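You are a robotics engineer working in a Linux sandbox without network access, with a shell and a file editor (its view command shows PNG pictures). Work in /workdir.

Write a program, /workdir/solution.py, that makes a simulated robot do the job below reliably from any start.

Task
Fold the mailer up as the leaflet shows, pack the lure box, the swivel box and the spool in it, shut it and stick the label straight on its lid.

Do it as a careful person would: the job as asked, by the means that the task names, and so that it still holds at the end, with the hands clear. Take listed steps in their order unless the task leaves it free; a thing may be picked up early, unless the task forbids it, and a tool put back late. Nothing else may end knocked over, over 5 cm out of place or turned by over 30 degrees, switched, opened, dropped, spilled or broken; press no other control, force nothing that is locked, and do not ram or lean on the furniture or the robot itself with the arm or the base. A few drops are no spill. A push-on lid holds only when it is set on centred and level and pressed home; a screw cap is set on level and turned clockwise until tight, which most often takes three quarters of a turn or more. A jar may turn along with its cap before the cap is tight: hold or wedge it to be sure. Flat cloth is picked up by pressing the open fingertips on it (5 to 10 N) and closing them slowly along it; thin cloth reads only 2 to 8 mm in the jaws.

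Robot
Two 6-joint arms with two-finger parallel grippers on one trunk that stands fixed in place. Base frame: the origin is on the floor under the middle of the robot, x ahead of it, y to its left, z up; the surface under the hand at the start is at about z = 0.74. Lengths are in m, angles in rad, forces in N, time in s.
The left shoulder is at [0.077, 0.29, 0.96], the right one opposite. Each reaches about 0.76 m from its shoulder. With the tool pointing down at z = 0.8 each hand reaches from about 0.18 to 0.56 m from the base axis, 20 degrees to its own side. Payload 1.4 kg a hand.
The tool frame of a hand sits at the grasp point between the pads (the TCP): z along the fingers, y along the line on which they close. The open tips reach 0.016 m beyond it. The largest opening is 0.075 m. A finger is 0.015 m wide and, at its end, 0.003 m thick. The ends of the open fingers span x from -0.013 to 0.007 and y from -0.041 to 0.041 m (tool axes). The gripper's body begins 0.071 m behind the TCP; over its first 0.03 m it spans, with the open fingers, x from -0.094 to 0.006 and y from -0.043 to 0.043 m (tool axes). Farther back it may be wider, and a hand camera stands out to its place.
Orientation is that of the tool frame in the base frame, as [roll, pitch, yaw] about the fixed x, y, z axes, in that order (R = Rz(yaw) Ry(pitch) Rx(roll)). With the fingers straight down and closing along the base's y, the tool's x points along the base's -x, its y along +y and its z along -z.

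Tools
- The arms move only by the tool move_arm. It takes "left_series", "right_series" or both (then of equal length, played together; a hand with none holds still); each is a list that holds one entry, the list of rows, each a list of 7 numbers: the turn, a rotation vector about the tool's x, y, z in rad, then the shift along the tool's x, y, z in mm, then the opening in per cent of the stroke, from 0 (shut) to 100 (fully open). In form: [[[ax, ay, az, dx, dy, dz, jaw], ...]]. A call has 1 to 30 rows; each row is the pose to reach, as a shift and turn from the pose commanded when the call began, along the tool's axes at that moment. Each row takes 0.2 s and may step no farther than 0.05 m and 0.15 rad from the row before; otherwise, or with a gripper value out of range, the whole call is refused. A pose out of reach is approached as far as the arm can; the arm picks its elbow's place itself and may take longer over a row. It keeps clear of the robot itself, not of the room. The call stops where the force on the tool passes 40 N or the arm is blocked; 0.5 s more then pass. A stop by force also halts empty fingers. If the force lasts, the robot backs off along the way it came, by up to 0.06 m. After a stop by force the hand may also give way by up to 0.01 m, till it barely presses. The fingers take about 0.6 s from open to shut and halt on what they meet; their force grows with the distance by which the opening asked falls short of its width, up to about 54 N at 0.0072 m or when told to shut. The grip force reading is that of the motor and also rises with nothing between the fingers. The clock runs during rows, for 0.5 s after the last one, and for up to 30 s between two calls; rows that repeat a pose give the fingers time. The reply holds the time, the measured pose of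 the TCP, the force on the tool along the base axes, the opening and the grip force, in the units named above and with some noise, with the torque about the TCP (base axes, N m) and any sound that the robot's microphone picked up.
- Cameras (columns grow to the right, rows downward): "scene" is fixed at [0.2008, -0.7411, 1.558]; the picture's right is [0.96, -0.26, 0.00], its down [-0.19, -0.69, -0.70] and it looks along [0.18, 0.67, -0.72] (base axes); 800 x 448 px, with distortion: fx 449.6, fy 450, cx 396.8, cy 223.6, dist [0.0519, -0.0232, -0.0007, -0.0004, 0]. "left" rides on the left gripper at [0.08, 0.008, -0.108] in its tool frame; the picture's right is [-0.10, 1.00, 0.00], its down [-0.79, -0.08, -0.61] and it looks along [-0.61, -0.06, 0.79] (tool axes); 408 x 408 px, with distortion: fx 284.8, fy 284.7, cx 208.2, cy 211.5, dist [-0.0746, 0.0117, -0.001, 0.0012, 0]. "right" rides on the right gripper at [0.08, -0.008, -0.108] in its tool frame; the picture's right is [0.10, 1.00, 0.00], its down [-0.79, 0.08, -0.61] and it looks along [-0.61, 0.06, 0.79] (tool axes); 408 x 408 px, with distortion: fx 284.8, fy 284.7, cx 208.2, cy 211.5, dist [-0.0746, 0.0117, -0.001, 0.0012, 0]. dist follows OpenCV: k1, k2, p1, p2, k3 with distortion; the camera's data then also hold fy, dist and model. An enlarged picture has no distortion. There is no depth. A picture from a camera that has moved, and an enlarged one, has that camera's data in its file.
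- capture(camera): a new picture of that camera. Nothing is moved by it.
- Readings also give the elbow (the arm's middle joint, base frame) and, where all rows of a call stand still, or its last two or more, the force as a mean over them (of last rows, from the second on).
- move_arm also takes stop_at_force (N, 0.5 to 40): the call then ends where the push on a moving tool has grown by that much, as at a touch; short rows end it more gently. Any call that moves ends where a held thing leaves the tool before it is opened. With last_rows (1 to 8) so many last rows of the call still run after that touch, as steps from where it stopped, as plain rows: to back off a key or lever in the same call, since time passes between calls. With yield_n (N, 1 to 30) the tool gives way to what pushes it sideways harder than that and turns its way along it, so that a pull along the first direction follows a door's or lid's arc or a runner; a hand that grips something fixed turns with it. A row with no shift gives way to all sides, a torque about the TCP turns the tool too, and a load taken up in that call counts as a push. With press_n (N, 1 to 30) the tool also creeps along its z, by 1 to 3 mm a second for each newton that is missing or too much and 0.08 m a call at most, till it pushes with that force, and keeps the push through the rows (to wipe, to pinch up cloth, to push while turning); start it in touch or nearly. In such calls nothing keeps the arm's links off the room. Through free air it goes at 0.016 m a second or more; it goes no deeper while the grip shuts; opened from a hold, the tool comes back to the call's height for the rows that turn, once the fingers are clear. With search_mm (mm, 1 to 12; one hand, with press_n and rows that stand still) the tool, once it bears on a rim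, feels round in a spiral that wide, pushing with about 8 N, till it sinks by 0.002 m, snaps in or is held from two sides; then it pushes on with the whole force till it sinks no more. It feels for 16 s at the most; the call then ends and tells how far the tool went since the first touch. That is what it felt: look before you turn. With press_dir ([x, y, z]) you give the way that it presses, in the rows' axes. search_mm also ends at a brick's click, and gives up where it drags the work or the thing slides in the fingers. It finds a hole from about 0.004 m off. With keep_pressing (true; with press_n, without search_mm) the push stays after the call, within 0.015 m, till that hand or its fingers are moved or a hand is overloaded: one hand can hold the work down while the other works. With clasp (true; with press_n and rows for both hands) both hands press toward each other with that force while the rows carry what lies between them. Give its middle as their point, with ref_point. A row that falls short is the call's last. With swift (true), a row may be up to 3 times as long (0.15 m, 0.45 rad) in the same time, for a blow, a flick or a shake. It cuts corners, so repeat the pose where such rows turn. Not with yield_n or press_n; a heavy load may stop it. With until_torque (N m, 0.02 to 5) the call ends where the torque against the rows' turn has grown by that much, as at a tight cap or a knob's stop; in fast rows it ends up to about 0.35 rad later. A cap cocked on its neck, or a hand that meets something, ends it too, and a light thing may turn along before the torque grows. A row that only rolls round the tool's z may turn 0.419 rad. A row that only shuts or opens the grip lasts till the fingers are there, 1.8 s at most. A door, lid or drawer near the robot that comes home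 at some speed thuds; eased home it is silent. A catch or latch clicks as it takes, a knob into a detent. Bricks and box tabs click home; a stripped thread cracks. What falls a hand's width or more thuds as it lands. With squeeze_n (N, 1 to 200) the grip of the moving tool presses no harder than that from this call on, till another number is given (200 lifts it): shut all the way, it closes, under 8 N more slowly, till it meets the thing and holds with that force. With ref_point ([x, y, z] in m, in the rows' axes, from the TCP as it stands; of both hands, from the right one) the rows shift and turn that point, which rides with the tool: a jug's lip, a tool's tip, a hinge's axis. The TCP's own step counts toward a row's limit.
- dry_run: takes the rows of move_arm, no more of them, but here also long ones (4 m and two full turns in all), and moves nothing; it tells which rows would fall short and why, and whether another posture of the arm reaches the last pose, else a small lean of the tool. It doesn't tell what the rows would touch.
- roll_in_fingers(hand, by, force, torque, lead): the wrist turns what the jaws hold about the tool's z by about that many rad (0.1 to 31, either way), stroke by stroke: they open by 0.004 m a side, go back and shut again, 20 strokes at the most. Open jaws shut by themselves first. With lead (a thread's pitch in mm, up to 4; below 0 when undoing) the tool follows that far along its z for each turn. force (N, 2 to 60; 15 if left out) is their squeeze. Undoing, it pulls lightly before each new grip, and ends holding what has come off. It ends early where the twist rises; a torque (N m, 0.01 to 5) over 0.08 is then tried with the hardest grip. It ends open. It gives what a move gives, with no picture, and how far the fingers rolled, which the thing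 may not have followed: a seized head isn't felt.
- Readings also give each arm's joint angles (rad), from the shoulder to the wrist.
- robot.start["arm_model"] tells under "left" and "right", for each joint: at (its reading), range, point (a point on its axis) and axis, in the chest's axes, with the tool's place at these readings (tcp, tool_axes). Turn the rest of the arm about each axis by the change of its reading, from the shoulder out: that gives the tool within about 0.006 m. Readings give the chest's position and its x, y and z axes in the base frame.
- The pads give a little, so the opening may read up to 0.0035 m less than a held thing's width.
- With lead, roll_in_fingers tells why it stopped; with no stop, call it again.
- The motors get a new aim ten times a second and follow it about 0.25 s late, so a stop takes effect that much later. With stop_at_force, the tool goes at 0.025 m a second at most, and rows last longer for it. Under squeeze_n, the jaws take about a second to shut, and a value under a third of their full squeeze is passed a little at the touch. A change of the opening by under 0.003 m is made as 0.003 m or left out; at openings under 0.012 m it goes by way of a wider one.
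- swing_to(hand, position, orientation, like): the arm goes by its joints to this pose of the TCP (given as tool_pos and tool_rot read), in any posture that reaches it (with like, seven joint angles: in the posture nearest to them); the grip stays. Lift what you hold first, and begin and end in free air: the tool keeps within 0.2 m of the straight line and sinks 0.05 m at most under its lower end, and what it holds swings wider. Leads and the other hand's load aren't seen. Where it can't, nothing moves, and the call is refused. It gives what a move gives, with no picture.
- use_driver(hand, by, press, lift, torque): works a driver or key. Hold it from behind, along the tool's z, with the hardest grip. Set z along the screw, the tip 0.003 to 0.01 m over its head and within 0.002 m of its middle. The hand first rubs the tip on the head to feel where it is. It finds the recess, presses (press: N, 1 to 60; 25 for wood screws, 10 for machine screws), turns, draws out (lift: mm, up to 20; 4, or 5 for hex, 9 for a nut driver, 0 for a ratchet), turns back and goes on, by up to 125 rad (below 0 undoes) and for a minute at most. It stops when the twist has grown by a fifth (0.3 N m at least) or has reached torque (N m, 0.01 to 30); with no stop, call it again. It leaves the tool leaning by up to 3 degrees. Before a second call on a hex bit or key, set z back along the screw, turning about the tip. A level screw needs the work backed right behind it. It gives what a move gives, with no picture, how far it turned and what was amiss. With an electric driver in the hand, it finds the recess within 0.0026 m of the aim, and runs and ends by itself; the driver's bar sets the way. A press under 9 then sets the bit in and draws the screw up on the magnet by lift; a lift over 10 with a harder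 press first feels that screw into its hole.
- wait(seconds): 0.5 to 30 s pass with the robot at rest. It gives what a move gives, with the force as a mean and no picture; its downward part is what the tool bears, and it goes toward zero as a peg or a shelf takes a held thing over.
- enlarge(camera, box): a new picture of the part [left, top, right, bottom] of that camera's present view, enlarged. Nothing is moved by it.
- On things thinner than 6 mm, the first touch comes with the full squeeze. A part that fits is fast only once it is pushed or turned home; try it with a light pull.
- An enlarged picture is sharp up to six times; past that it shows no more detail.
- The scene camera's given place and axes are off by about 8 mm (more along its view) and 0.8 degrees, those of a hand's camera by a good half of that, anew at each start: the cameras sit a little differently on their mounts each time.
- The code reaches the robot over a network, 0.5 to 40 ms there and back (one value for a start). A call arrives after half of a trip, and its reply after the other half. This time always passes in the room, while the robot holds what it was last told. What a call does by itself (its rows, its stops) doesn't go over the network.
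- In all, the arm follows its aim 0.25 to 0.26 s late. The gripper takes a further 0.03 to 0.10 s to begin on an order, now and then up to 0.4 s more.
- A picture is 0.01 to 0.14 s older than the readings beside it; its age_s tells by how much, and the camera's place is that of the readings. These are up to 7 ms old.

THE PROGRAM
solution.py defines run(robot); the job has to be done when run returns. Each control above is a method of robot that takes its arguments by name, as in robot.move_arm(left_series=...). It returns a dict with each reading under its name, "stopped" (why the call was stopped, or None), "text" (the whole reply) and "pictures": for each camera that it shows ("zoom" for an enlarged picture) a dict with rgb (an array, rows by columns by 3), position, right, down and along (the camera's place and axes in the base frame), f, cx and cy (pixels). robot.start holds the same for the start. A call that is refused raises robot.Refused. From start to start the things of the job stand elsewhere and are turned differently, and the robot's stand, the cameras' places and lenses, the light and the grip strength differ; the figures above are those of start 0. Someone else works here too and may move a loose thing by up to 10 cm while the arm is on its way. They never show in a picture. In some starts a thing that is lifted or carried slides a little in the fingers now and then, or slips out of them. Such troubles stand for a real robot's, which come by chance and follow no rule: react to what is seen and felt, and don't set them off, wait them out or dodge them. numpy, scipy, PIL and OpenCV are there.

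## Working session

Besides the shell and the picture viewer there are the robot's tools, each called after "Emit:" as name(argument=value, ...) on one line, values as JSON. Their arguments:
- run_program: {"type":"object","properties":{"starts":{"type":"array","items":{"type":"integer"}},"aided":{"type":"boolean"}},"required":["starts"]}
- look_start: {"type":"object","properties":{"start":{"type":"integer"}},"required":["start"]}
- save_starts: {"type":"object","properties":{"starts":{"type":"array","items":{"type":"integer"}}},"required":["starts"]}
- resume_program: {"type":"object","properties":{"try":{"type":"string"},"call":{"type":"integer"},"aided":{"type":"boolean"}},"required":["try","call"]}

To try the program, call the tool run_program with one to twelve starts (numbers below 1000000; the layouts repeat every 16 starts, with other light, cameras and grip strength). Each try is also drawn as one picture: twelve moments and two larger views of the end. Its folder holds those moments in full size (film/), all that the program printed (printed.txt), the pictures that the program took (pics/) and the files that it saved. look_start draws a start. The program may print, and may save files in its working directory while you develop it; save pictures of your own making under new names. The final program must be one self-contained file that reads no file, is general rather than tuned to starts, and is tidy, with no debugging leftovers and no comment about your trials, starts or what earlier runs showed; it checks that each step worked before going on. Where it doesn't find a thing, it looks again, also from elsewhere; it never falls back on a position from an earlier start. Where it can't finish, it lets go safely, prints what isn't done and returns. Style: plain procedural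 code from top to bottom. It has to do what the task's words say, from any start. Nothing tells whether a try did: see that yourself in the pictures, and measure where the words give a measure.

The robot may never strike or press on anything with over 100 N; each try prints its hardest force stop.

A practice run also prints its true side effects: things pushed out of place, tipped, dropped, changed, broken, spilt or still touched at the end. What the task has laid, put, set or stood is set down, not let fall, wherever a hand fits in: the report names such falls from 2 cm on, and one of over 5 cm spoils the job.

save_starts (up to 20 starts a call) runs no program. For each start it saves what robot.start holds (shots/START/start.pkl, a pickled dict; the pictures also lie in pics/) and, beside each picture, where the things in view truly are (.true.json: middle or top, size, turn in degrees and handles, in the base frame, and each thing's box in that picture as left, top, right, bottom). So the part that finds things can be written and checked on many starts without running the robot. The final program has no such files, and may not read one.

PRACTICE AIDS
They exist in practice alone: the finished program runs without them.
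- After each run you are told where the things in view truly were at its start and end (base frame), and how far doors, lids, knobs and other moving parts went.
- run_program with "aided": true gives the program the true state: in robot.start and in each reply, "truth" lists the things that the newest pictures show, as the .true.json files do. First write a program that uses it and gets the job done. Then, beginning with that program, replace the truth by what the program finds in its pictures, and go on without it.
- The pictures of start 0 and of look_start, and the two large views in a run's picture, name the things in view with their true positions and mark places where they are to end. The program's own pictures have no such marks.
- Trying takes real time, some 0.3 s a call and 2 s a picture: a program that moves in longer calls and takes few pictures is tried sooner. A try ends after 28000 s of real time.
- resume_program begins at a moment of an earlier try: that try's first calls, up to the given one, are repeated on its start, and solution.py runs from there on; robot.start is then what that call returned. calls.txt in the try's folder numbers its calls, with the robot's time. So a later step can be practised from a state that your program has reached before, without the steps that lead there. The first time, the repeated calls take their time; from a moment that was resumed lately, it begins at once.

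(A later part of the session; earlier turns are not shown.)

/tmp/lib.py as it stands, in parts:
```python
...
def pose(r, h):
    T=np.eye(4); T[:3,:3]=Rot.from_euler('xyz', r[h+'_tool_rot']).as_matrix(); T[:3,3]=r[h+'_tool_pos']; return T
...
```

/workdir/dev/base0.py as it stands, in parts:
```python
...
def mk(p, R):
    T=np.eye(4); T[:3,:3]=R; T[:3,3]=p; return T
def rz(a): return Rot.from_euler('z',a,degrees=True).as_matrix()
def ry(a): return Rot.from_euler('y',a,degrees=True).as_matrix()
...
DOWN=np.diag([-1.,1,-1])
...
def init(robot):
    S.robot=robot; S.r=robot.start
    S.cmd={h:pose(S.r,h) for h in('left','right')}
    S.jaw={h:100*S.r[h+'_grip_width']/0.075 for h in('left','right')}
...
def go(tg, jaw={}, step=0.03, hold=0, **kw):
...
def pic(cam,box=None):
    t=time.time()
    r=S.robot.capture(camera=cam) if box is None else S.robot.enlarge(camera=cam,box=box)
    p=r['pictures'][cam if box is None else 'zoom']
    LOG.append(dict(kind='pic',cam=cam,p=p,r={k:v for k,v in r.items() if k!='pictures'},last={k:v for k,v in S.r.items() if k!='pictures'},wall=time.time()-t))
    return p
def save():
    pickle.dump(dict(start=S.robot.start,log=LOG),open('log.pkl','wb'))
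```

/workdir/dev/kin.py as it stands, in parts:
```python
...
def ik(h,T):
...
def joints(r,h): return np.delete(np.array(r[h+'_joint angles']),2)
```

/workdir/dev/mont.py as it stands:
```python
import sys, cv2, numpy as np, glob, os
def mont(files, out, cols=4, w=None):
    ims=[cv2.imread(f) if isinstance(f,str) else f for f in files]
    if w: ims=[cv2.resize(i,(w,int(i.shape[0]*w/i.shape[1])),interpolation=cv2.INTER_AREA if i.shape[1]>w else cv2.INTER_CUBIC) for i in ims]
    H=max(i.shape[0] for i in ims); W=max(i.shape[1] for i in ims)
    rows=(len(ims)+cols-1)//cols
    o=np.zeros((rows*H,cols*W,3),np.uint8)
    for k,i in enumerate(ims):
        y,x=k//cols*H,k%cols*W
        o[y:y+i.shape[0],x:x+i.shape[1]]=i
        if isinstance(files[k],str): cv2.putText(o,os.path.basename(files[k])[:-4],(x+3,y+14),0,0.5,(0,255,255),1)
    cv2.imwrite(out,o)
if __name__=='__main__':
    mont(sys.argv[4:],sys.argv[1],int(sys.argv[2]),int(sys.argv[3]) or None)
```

View /workdir/v/m.png

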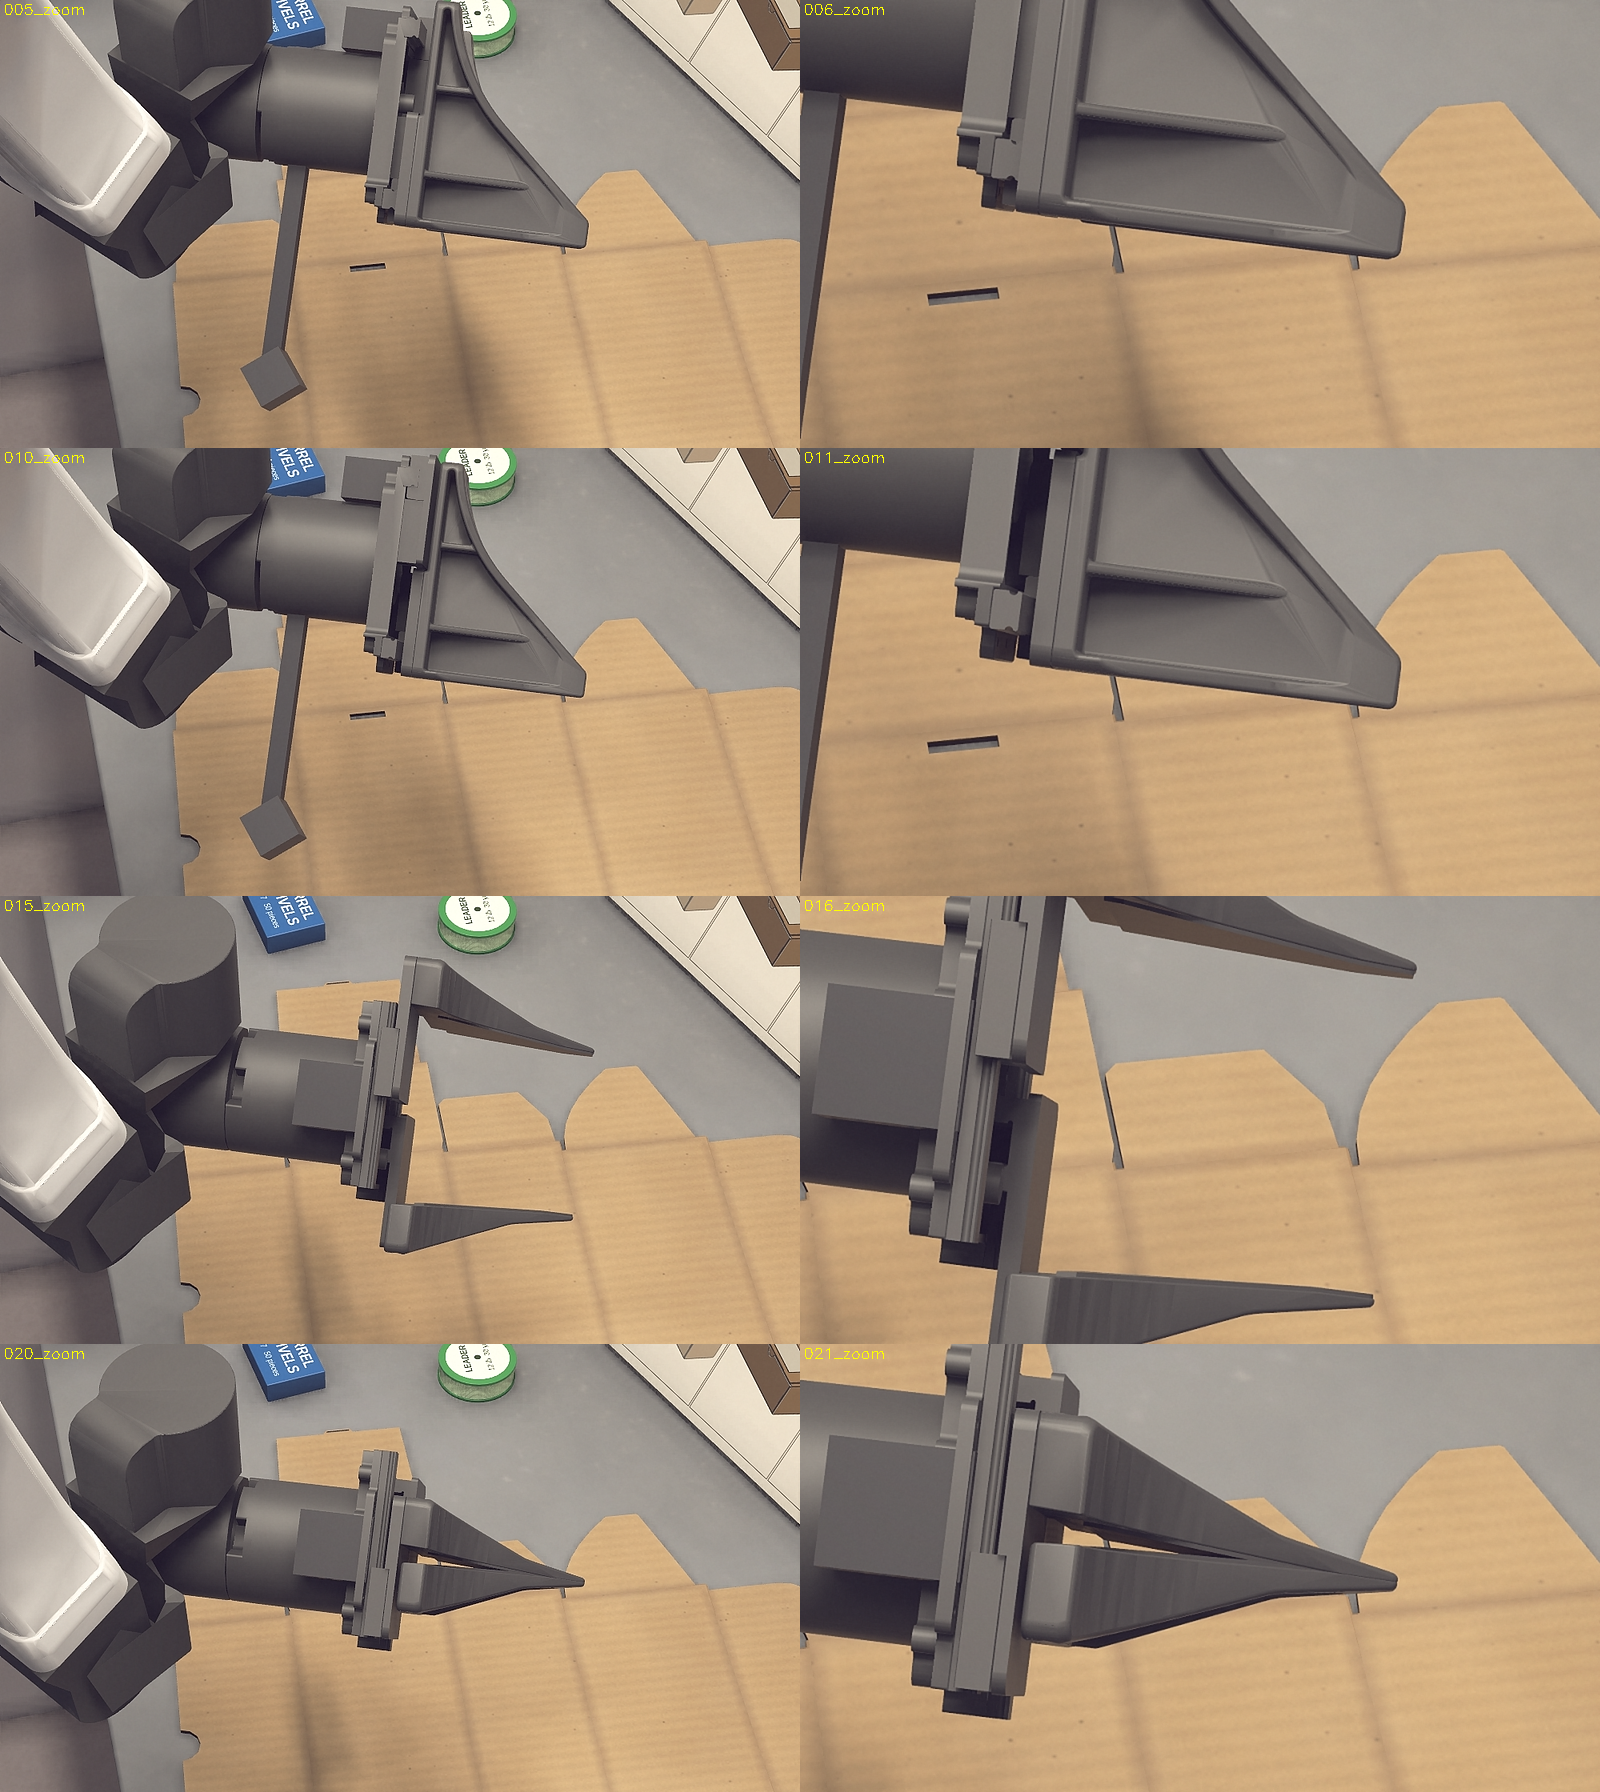

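```bash
cd /workdir; cat > /tmp/a.py <<'EOF'
import json,glob,pickle,numpy as np
np.set_printoptions(precision=1,suppress=True,linewidth=150)
lists=[json.load(open(f))['things'] for f in glob.glob('shots/*/pics/*.true.json')]
for f in glob.glob('runs/004*/log.pkl'):
    lists+=[l['r']['truth'] for l in pickle.load(open(f,'rb'))['log']]
acc={}
for th in lists:
    d={t['name']:t for t in th}
    if 'mailer' not in d: continue
    m=d['mailer']; a=np.radians(m['yaw']); c=np.array(m['centre'])
    if 'mailer left inner wall' in d and 'mailer right inner wall' in d:
        v=np.array(d['mailer right inner wall']['handles'][0])-d['mailer left inner wall']['handles'][0]; a=np.arctan2(v[1],v[0])
    R=np.array([[np.cos(a),-np.sin(a),0],[np.sin(a),np.cos(a),0],[0,0,1]])
    for n,t in d.items():
        if 'pivot' in t:
            acc.setdefault(n,set()).add(tuple(np.r_[(np.array(t['centre'])-c)@R*1000,(np.array(t['pivot'])-c)@R*1000,np.array(t['axis'])@R,(np.array(t.get('handles',[c])[0])-c)@R*1000,t['shut_open']]))
for n,v in sorted(acc.items()): print(f'{n:28s}',len(v),np.mean(list(v),0))
EOF
python3 /tmp/a.py
cat > dev/e3.py <<'EOF'
def proj(p,X):
    d=np.asarray(X)-p['position']; z=d@p['along']; x=d@p['right']/z; y=d@p['down']/z
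    if 'dist' in p:
        k1,k2,p1,p2,k3=p['dist']; r2=x*x+y*y; f=1+k1*r2+k2*r2*r2
        x,y=x*f+2*p1*x*y+p2*(r2+2*x*x),y*f+p1*(r2+2*y*y)+2*p2*x*y
    return np.stack([p['cx']+p['f']*x,p['cy']+p.get('fy',p['f'])*y],-1)
def run(robot):
    init(robot)
    sc=robot.start['pictures']['scene']
    try:
        go({'left':mk([0.22,0.50,0.95],rz(50)@DOWN),'right':mk([0.2,-0.55,0.95],rz(-60)@DOWN)})
        pic('scene')
        for y in range(70,330,70):
            for x in (320,440):
                pic('scene',[x,y,x+134,y+75])
        u=proj(sc,[0.408,-0.506,0.815])
        pic('scene',[int(u[0]-67),int(u[1]-55),int(u[0]+67),int(u[1]+35)])
        r=go({'right':mk([0.33,-0.506,0.90],ry(-20)@DOWN)})
        pic('right')
        r=go({'right':mk([0.30,-0.506,0.83],ry(-70)@DOWN)})
        pic('right')
        r=go({'right':mk([0.33,-0.42,0.90],ry(-20)@DOWN)})
        r=go({'right':mk([0.38,-0.40,0.85],rz(-70)@ry(-10)@DOWN)})
        pic('right')
    finally:
        save()
EOF
cat dev/base0.py dev/kin.py dev/e3.py > solution.py
```

```text
mailer back wall             13 [ 0.2 84.2  0.   0.  47.6  0.   1.  -0.   0.   0.   0.   0.  90.   0. ]
mailer front wall            13 [ -0.2 -83.5   0.   -0.3 -47.4   0.   -1.    0.    0.    0.    0.    0.   90.    0. ]
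mailer left back ear         6 [-110.5   83.     0.   -89.5   85.1    0.     0.     1.     0.  -125.1   79.4    0.    90.     0. ]
mailer left front ear        13 [-111.   -82.1    0.   -90.1  -84.4    0.     0.     1.     0.  -125.5  -78.4    0.    90.     0. ]
mailer left inner wall       10 [-208.7    0.4    0.  -173.1    0.4    0.     0.     1.     0.  -237.1    0.3    0.    90.     0. ]
mailer left lid wing         6 [-107.7  165.2    0.   -81.3  165.1    0.     0.     1.     0.  -137.   178.4    0.    90.     0. ]
mailer left outer wall       11 [-130.1    0.5    0.   -93.3    0.3    0.     0.     1.     0.     0.     0.     0.    90.     0. ]
mailer left wall top         9 [-170.     0.5    0.  -166.3    0.5    0.     0.     1.     0.     0.     0.     0.    90.     0. ]
mailer lid                   8 [  0.6 166.5   0.    0.3 120.5   0.    1.   -0.    0.    0.    0.    0.   90.    0. ]
mailer right back ear        13 [110.9  82.2   0.   89.8  84.6   0.   -0.   -1.    0.  125.4  78.8   0.   90.    0. ]
mailer right front ear       15 [110.5 -82.4   0.   89.5 -84.8   0.   -0.   -1.    0.  125.2 -78.9   0.   90.    0. ]
mailer right inner wall      12 [208.7  -0.5   0.  173.1  -0.2   0.   -0.   -1.    0.  237.1  -0.5   0.   90.    0. ]
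mailer right lid wing        7 [108.9 164.3   0.   82.8 164.5   0.   -0.   -1.    0.  138.3 171.8   0.   90.    0. ]
mailer right outer wall      16 [130.   -0.3   0.   93.1  -0.    0.   -0.   -1.    0.    0.    0.    0.   90.    0. ]
mailer right wall top        16 [169.8  -0.4   0.  166.3  -0.5   0.   -0.   -1.    0.    0.    0.    0.   90.    0. ]
mailer tuck flap             5 [  0.9 245.2   0.    1.  212.3   0.    1.   -0.    0.    1.3 270.3   0.   90.    0. ]
```

Emit:
run_program(starts=[14], aided=true)

```text
start 14: the program ran to its end; ended at 14 s after 18 calls; force stops 0; side effects: none; picture: runs/006_start14/film.png
truly, at the start (base frame, m): mailer middle [0.412, -0.145, 0.741], turned -86.0 degrees; lure box middle [0.366, 0.184, 0.748], turned 83.0 degrees; mailer inside top [0.416, -0.144, 0.743], turned -86.0 degrees; swivel box middle [0.439, 0.241, 0.748], turned -79.0 degrees; spool middle [0.565, 0.107, 0.748], turned 86.0 degrees; label middle [0.408, -0.506, 0.815], turned -80.0 degrees; mailer right front ear middle [0.338, -0.261, 0.741], turned to -0.0 degrees (shut 90.0, open 0.0); mailer right outer wall middle [0.421, -0.274, 0.741], turned to -0.0 degrees (shut 90.0, open 0.0); mailer right wall top middle [0.424, -0.314, 0.741], turned to 0.0 degrees (shut 90.0, open 0.0); mailer left front ear middle [0.322, -0.04, 0.741], turned to -0.0 degrees (shut 90.0, open 0.0); mailer front wall middle [0.329, -0.151, 0.741], turned to -0.0 degrees (shut 90.0, open 0.0); mailer right inner wall middle [0.427, -0.353, 0.741], turned to 0.0 degrees (shut 90.0, open 0.0); mailer left inner wall middle [0.397, 0.063, 0.741], turned to 0.0 degrees (shut 90.0, open 0.0); mailer left wall top middle [0.4, 0.025, 0.741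], turned to 0.0 degrees (shut 90.0, open 0.0); mailer right back ear middle [0.502, -0.249, 0.741], turned to 0.0 degrees (shut 90.0, open 0.0); mailer left outer wall middle [0.403, -0.015, 0.741], turned to -0.0 degrees (shut 90.0, open 0.0)
truly, at the end (base frame, m): mailer middle [0.412, -0.145, 0.741], turned -86.0 degrees; lure box middle [0.366, 0.184, 0.748], turned 83.0 degrees; mailer inside top [0.416, -0.144, 0.743], turned -86.0 degrees; swivel box middle [0.439, 0.241, 0.748], turned -79.0 degrees; spool middle [0.565, 0.107, 0.748], turned 86.0 degrees; label middle [0.408, -0.506, 0.815], turned -80.0 degrees; mailer right wall top middle [0.424, -0.314, 0.741], turned to 0.0 degrees (shut 90.0, open 0.0); mailer right inner wall middle [0.427, -0.353, 0.741], turned to 0.0 degrees (shut 90.0, open 0.0); mailer right outer wall middle [0.421, -0.274, 0.741], turned to -0.0 degrees (shut 90.0, open 0.0); mailer right front ear middle [0.338, -0.261, 0.741], turned to -0.0 degrees (shut 90.0, open 0.0); mailer right back ear middle [0.502, -0.249, 0.741], turned to 0.0 degrees (shut 90.0, open 0.0); label feeder middle [0.457, -0.498, 0.777], turned -80.0 degrees; mailer front wall middle [0.329, -0.151, 0.741], turned to -0.0 degrees (shut 90.0, open 0.0); mailer right lid wing middle [0.584, -0.241, 0.741], turned to 0.0 degrees (shut 90.0, open 0.0); mailer back wall middle [0.496, -0.139, 0.741], turned to -0.0 degrees (shut 90.0, open 0.0); mailer lid middle [0.578, -0.133, 0.741], turned to -0.0 degrees (shut 90.0, open 0.0)
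truly, parts that move: mailer right front ear turns from 90 (shut) to 0 (open) degrees: -0 at the start, -0 to -0 on the way, -0 at the end; mailer right outer wall turns from 90 (shut) to 0 (open) degrees: -0 at the start, -0 to -0 on the way, -0 at the end; mailer right wall top turns from 90 (shut) to 0 (open) degrees: 0 at the start, 0 to 0 on the way, 0 at the end; mailer left front ear turns from 90 (shut) to 0 (open) degrees: -0 at the start, -0 to -0 on the way, -0 at the end; mailer front wall turns from 90 (shut) to 0 (open) degrees: -0 at the start, -0 to -0 on the way, -0 at the end; mailer right inner wall turns from 90 (shut) to 0 (open) degrees: 0 at the start, 0 to 0 on the way, 0 at the end; mailer left inner wall turns from 90 (shut) to 0 (open) degrees: 0 at the start, 0 to 0 on the way, 0 at the end; mailer left wall top turns from 90 (shut) to 0 (open) degrees: 0 at the start, 0 to 0 on the way, 0 at the end
```

```bash
cd /workdir; d=$(ls -d runs/* | tail -1); ls $d/pics/*.png;  python3 dev/mont.py v/m.png 2 0 $(ls $d/pics/*zoom.png | tail -1) $(ls $d/pics/*right.png | tail -3)
```

```text
runs/006_start14/pics/000_left.png
runs/006_start14/pics/000_right.png
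runs/006_start14/pics/000_scene.png
runs/006_start14/pics/002_scene.png
runs/006_start14/pics/003_zoom.png
runs/006_start14/pics/004_zoom.png
runs/006_start14/pics/005_zoom.png
runs/006_start14/pics/006_zoom.png
runs/006_start14/pics/007_zoom.png
runs/006_start14/pics/008_zoom.png
runs/006_start14/pics/009_zoom.png
runs/006_start14/pics/010_zoom.png
runs/006_start14/pics/011_zoom.png
runs/006_start14/pics/013_right.png
runs/006_start14/pics/016_right.png
runs/006_start14/pics/019_right.png
```

View /workdir/v/m.png

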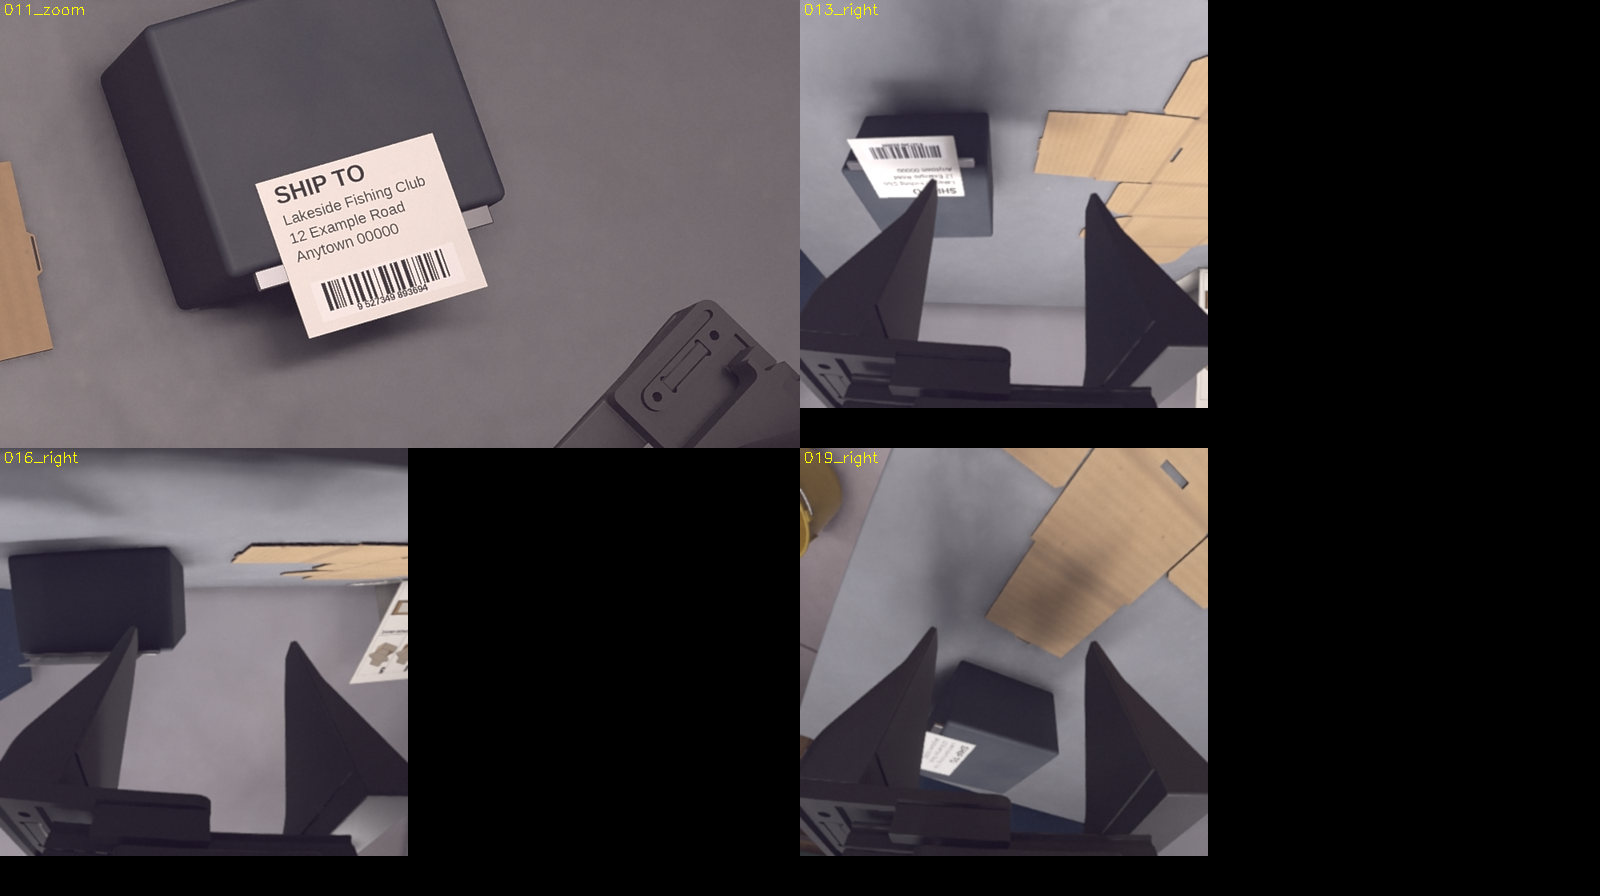

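```bash
cd /workdir; cat > /tmp/a.py <<'EOF'
import cv2,json,numpy as np
d='runs/006_start14/pics/'
a=np.radians(-86); c=np.array([0.412,-0.145,0.743])
ex=np.array([np.cos(a),np.sin(a),0]); ey=np.array([-np.sin(a),np.cos(a),0])
s=3.0
X,Y=np.meshgrid((np.arange(1590)/s-265),(300-np.arange(1350)/s))
P=c+X[...,None]*ex/1000+Y[...,None]*ey/1000
out=np.zeros(X.shape+(3,),np.uint8)
for n in ['002_scene']+[f'{i:03d}_zoom' for i in range(3,11)]:
    j=json.load(open(d+n+'.json')); im=cv2.imread(d+n+'.png')
    D=P-j['position']; z=D@j['along']; u=j['cx']+j['f']*(D@j['right'])/z; v=j['cy']+j['f']*(D@j['down'])/z
    m=(u>1)&(v>1)&(u<798)&(v<446)
    out[m]=cv2.remap(im,u.astype('f'),v.astype('f'),cv2.INTER_CUBIC)[m]
cv2.imwrite('v/blank_rect.png',out)
EOF
python3 /tmp/a.py
```

```text
(no output)
```

View /workdir/v/blank_rect.png

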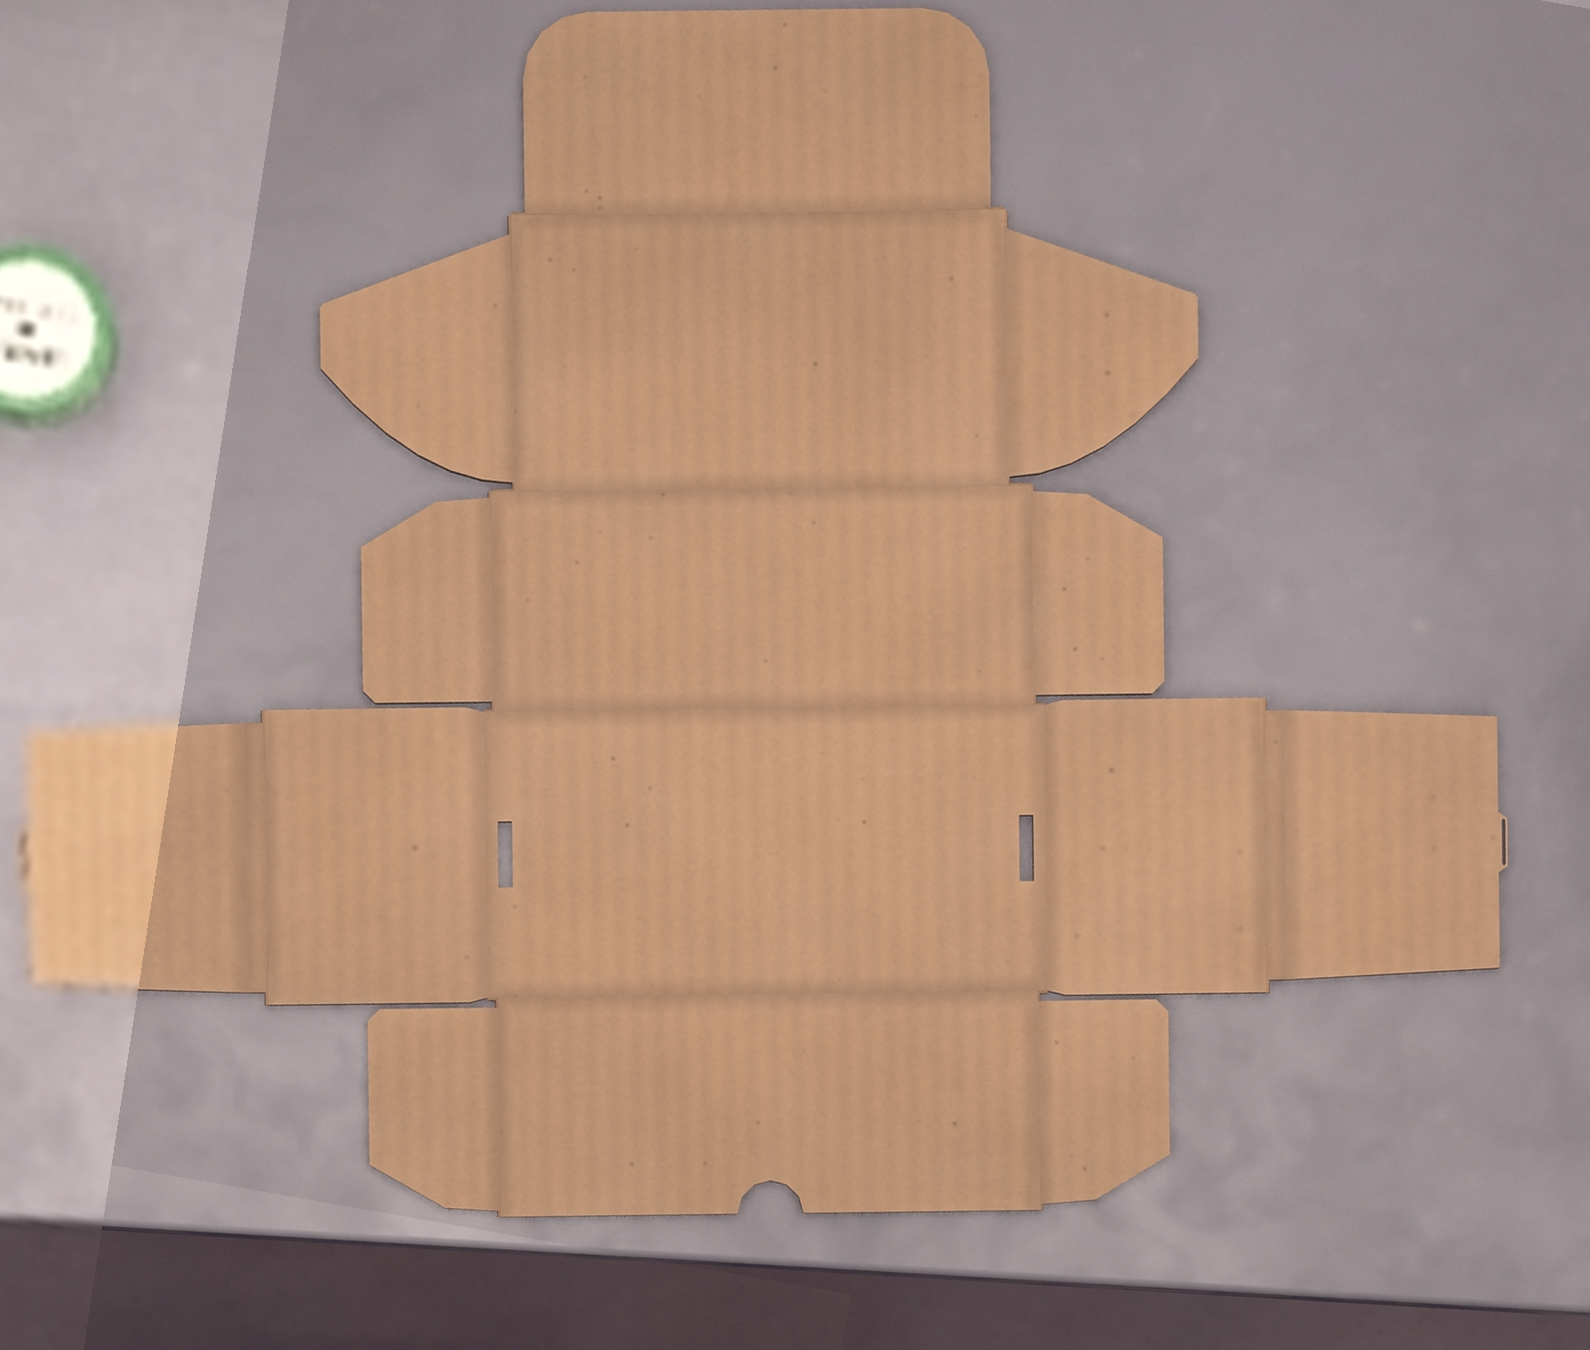

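```bash
cd /workdir; cat > /tmp/a.py <<'EOF'
import cv2,json,numpy as np
from scipy.optimize import least_squares
from scipy.spatial import cKDTree
np.set_printoptions(precision=1,suppress=True,linewidth=150)
im=cv2.imread('v/blank_rect.png').astype(float)
f=cv2.GaussianBlur((im[...,2]-im[...,0])/(im.sum(2)+30),(0,0),1)
m=(f>0.095).astype(np.uint8)
cs,_=cv2.findContours(m,cv2.RETR_LIST,cv2.CHAIN_APPROX_NONE)
cs=sorted(cs,key=len)[::-1]
c=cs[0][:,0].astype(float)
def tr(p,c):
    x=(c[:,0]-766-p[0])/3; y=-(c[:,1]-851)/3
    x,y=x+p[1]*y,y+p[2]*x
    w=1+p[3]*x/1000
    return np.c_[x/w,y/w]
def res(p):
    q=tr(p,c); t=cKDTree(q); qq=q[(q[:,0]>0)&(q[:,0]<190)]*[-1,1]
    return t.query(qq)[0]
p=least_squares(res,[0,0.01,-0.01,0],loss='soft_l1',x_scale=[1,.01,.01,.01]).x
print(p*100,res(p).mean())
q=tr(p,c)
ap=cv2.approxPolyDP(q.astype('f').reshape(-1,1,2),0.45,True)[:,0]
print(' '.join(f'({x:.1f},{y:.1f})' for x,y in ap if x>-1))
for k in cs[1:3]:
    s=tr(p,k[:,0].astype(float)); print(s.min(0),s.max(0))
EOF
python3 /tmp/a.py
```

```text
Traceback (most recent call last):
  File "/tmp/a.py", line 19, in <module>
    p=least_squares(res,[0,0.01,-0.01,0],loss='soft_l1',x_scale=[1,.01,.01,.01]).x
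      ~~~~~~~~~~~~~^^^^^^^^^^^^^^^^^^^^^^^^^^^^^^^^^^^^^^^^^^^^^^^^^^^^^^^^^^^^^
ValueError: could not broadcast input array from shape (2594,) into shape (2596,)
```

```bash
cd /workdir; sed -i 's/qq=q\[(q\[:,0\]>0)&(q\[:,0\]<190)\]/qq=q[(c[:,0]>766)\&(c[:,0]<1330)]/' /tmp/a.py; python3 /tmp/a.py
```

```text
[-59.1   1.3  -1.2  -0.4] 0.15762203744476522
(244.3,41.3) (243.3,42.0) (168.2,44.6) (167.2,46.0) (166.9,49.0) (99.5,49.1) (94.2,47.5) (91.2,48.6) (90.5,49.9) (91.5,50.9) (128.9,50.8) (133.3,55.4) (133.2,102.7) (108.4,117.7) (91.7,118.6) (89.4,121.6) (83.8,121.7) (82.8,123.0) (83.8,124.0) (92.1,124.6) (102.9,127.8) (113.9,133.3) (123.4,139.9) (138.2,153.7) (146.0,163.0) (146.2,181.0) (145.6,183.7) (84.5,205.7) (83.2,206.7) (82.9,212.4) (81.6,213.8) (78.2,213.8) (77.2,214.8) (77.5,259.2) (76.2,265.5) (72.0,272.9) (64.0,278.7) (55.7,280.4) (1.2,-109.7) (5.5,-111.1) (9.8,-115.5) (11.4,-120.5) (90.1,-120.5) (91.4,-118.5) (108.8,-117.1) (132.7,-103.0) (133.3,-102.1) (133.3,-55.0) (129.6,-51.3) (127.6,-51.0) (91.3,-51.2) (90.6,-50.5) (91.3,-48.5) (95.0,-47.9) (101.6,-49.3) (166.4,-49.1) (167.1,-48.8) (167.1,-45.8) (168.1,-44.8) (242.6,-42.1) (243.9,-41.4) (244.3,-10.4) (246.7,-8.1) (247.1,-6.7) (245.4,-6.1) (245.5,6.6) (246.2,7.3) (246.9,6.9) (246.9,7.9) (244.3,10.6)
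[-89.7 -11.3] [-84.1  11.1]
[ 84.1 -11.1] [89.4 10.9]
```

```bash
cd /workdir; cat > dev/vis0.py <<'EOF'
HALF=[(0,-109.6),(5.5,-111),(9.6,-115),(11.1,-120.5),(90.3,-120.5),(90.3,-118.7),(108.6,-117.3),(133.2,-102.5),(133.2,-55),(129.3,-51),(90.3,-51),(90.3,-47.5),(93.2,-47.5),(100,-49),(166.9,-49),(166.9,-44.7),(244.2,-41.7),(244.2,-10.5),(247,-8),(247,8),(244.2,10.5),(244.2,41.7),(166.9,44.7),(166.9,49),(100,49),(93.2,47.5),(90.3,47.5),(90.3,51),(129.3,51),(133.2,55),(133.2,102.5),(108.6,117.3),(90.3,118.7),(90.3,121),(82.6,121),(82.6,123.7),(92.1,124.6),(102.9,127.8),(113.9,133.3),(123.4,139.9),(138.2,153.7),(146,163),(146,183.5),(82.6,206.3),(82.6,213.3),(77.4,213.3),(77.4,258.5),(76.2,265.3),(72,272.7),(64,278.4),(55.7,280)]
OUT=np.array(HALF+[(-x,y) for x,y in HALF[:0:-1]])/1000
def proj(p,X):
    d=np.asarray(X)-p['position']; z=d@p['along']; x=d@p['right']/z; y=d@p['down']/z
    if 'dist' in p:
        k1,k2,p1,p2,k3=p['dist']; r2=np.minimum(x*x+y*y,2); f=1+k1*r2+k2*r2*r2
        x,y=x*f+2*p1*x*y+p2*(r2+2*x*x),y*f+p1*(r2+2*y*y)+2*p2*x*y
    return np.stack([p['cx']+p['f']*x,p['cy']+p.get('fy',p['f'])*y],-1)
def camT(p): 
    R=np.c_[p['right'],p['down'],p['along']]
    return mk(p['position'],Rot.from_matrix(R).as_matrix())
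def withT(p,T): return dict(p,position=T[:3,3],right=T[:3,0],down=T[:3,1],along=T[:3,2])
def se3(v): return mk(v[3:6],Rot.from_rotvec(v[:3]).as_matrix())
def xf(T,X): return np.asarray(X)@T[:3,:3].T+T[:3,3]
def samples(poly,step,trim=0.002):
    P,D=[],[]
    for a,b in zip(poly,np.roll(poly,-1,0)):
        L=np.linalg.norm(b-a)
        if L<2*trim+0.001: continue
        n=max(1,int((L-2*trim)/step))
        for t in (np.arange(n)+.5)/n: P.append(a+(b-a)*(trim+t*(L-2*trim))/L); D.append((b-a)/L)
    return np.array(P),np.array(D)
def cardness(rgb):
    f=rgb.astype(np.float32)
    return f[...,0]-f[...,2]
def at(im,uv):
    return cv2.remap(im,uv[...,0].astype('f'),uv[...,1].astype('f'),cv2.INTER_LINEAR,borderMode=cv2.BORDER_REPLICATE)
EOF
cat dev/base0.py dev/kin.py dev/vis0.py > /tmp/lib.py; cat > /tmp/a.py <<'EOF'
from lib import *
from scipy.optimize import least_squares
import sys; sys.path.append('/workdir/dev'); from mont import mont
np.set_printoptions(precision=1,suppress=True,linewidth=150)
L=pickle.load(open('/workdir/runs/004_start9/log.pkl','rb'))
M=mk([0.454,0.016,0.743],rz(-62))
P,D=samples(OUT,0.004); keep=~((abs(abs(P[:,1])-0.05)<0.003)&(abs(P[:,0])<0.135)); P,D=P[keep],D[keep]
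N=np.c_[D[:,1],-D[:,0]]
X=xf(M,np.c_[P,0*P[:,0]]); XN=xf(M,np.c_[P+N*0.001,0*P[:,0]]); XD=xf(M,np.c_[P+D*0.001,0*P[:,0]])
ims=[]
for l in L['log']:
    if l['kind']!='pic': continue
    p=l['p']; C0=camT(p); C=C0.copy(); f=cv2.GaussianBlur(cardness(p['rgb']),(0,0),0.7); g=p['rgb'].astype('f').mean(2)
    for R in (30,20,12,6,4,3):
        q=withT(p,C); u=proj(q,X); t=proj(q,XD)-u; n=np.c_[t[:,1],-t[:,0]]; n/=np.linalg.norm(n,axis=1)[:,None]; n*=np.sign(np.sum(n*(proj(q,XN)-u),1))[:,None]
        s=np.arange(-R-1,R+1.1,0.5); pr=at(f,u[:,None]+s[None,:,None]*n[:,None]); gr=pr[:,:-2]-pr[:,2:]
        k=gr[:,1:-1].argmax(1)+1; i=np.arange(len(k)); a,b,c=gr[i,k-1],gr[i,k],gr[i,k+1]
        d=s[k+1]+0.25*(a-c)/np.minimum(a-2*b+c,-1e-3); e=u+d[:,None]*n
        ok=(b>8)&(e.min(1)>3)&(e.max(1)<404)&(at(g,(e+5*n)[None])[0]>70)&(b>=a)&(b>=c)
        fun=lambda v:np.sum((proj(withT(p,C@se3(v)),X[ok])-e[ok])*n[ok],1)
        o=least_squares(fun,np.zeros(6),loss='cauchy',f_scale=max(0.4,R/8),x_scale=[.01]*3+[.003]*3); C=C@se3(o.x)
    T=pose(l['last'],l['cam']); Tt=C@np.linalg.inv(C0)@T
    print(l['cam'],ok.sum(),'%.2f'%np.median(abs(o.fun)),'tcp err',(Tt-T)[:3,3]*1000,'rot(world)',np.degrees(Rot.from_matrix(Tt[:3,:3]@T[:3,:3].T).as_rotvec()),'tool',np.degrees(Rot.from_matrix(T[:3,:3].T@Tt[:3,:3]).as_rotvec()),'q',np.degrees(joints(l['last'],l['cam'])),'dq',np.degrees(ik(l['cam'],Tt)-ik(l['cam'],T)))
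    im=p['rgb'][...,::-1].copy()
    for pp,col in((p,(0,0,255)),(withT(p,C),(0,255,0))):
        for w in proj(pp,X): cv2.circle(im,(int(round(w[0])),int(round(w[1]))),0,col,-1)
    ims.append(im)
mont([ims[i] for i in(0,3,5,6,7,10,11,13)],'/workdir/v/m.png',4)
EOF
cd /tmp; python3 a.py
```

```text
left 297 0.18 tcp err [5.2 3.1 0.2] rot(world) [ 2.2  0.5 -0.6] tool [-2.1  0.5  0.6] q [37.  37.6 54.  87.1 89.5 36.3] dq [-0.2  3.4 -5.6  3.9  1.4 -0.7]
left 294 0.16 tcp err [4.9 3.7 0.8] rot(world) [ 2.2  0.6 -0.5] tool [-2.2  0.6  0.5] q [37.  37.7 53.9 87.5 89.5 36.7] dq [-0.2  3.4 -5.7  4.2  1.4 -0.7]
left 298 0.18 tcp err [4.3 2.6 0.7] rot(world) [ 2.3  0.6 -0.7] tool [-2.3  0.6  0.7] q [36.8 37.8 53.9 87.5 89.4 36.7] dq [ 0.   3.5 -5.9  4.2  1.5 -0.7]
left 236 0.20 tcp err [3.1 2.5 0.7] rot(world) [ 2.3  0.8 -0.7] tool [-2.3  0.8  0.7] q [34.1 46.9 54.2 79.6 89.4 34.4] dq [ 0.1  3.4 -6.1  4.6  1.4 -0.6]
left 247 0.19 tcp err [6.8 2.2 0.3] rot(world) [ 2.7  0.2 -0.4] tool [-1.4  2.   1.2] q [ 52.4  48.1  58.9  76.9 114.6  -1.7] dq [-0.3  3.3 -5.   3.7  1.5 -0.6]
left 207 0.17 tcp err [ 1.3  3.4 -3. ] rot(world) [ 2.3  1.2 -0.6] tool [-2.5 -0.2  0.9] q [ 24.7  11.6 111.4  40.1  84.7  61.5] dq [ 0.1  1.8 -2.3  2.6  1.4 -1. ]
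left 155 0.21 tcp err [ 4.7  6.1 -0.6] rot(world) [2.5 0.9 0. ] tool [-2.2  0.9  1.2] q [ 40.3  24.3 119.4  11.8 107.8  37.5] dq [-0.6  1.3 -2.4  3.   1.  -1.2]
right 269 0.14 tcp err [ 6.4 -7.4 -3.5] rot(world) [-2.4  1.3  2.3] tool [ 2.4  1.4 -2.3] q [38.9 36.7 55.2 86.2 89.6 37.9] dq [-0.7  3.7 -5.2  4.   1.1 -3. ]
right 271 0.14 tcp err [ 6.  -7.1 -3.4] rot(world) [-2.4  1.2  2.3] tool [ 2.4  1.3 -2.3] q [38.9 36.7 55.  86.2 89.6 38.2] dq [-0.6  3.7 -5.1  3.9  1.1 -2.9]
right 268 0.17 tcp err [ 5.5 -6.1 -3.2] rot(world) [-2.5  1.1  2.4] tool [ 2.5  1.2 -2.4] q [38.7 36.9 55.  86.1 89.5 38.2] dq [-0.4  3.8 -5.4  4.1  1.2 -2.8]
right 242 0.15 tcp err [ 4.2 -7.4 -2.4] rot(world) [-2.5  1.7  2.4] tool [ 2.5  1.7 -2.4] q [35.5 45.3 55.7 78.7 89.5 35.8] dq [-0.4  4.  -6.2  5.   1.2 -2.8]
right 173 0.21 tcp err [ 7.4 -7.5 -3.1] rot(world) [-3.3  1.8  1.9] tool [ 0.6  2.6 -3.2] q [ 50.5  39.5  72.7  70.7 114.7  -3.6] dq [-0.9  2.6 -2.6  2.4  0.9 -3. ]
right 153 0.16 tcp err [ 1.7 -6.1 -5.8] rot(world) [-2.3  2.1  2.3] tool [ 2.9  1.  -2.3] q [ 20.    7.7 114.7  40.9  83.1  56.8] dq [-0.5  2.9 -2.9  3.   0.7 -3.1]
right 135 0.12 tcp err [  5.4 -11.   -4.3] rot(world) [-3.4  1.8  1.8] tool [ 2.1  1.9 -3.2] q [ 36.7  19.6 126.1   8.9 106.4  34. ] dq [-1.4  2.  -2.5  2.9  0.2 -3.8]
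```

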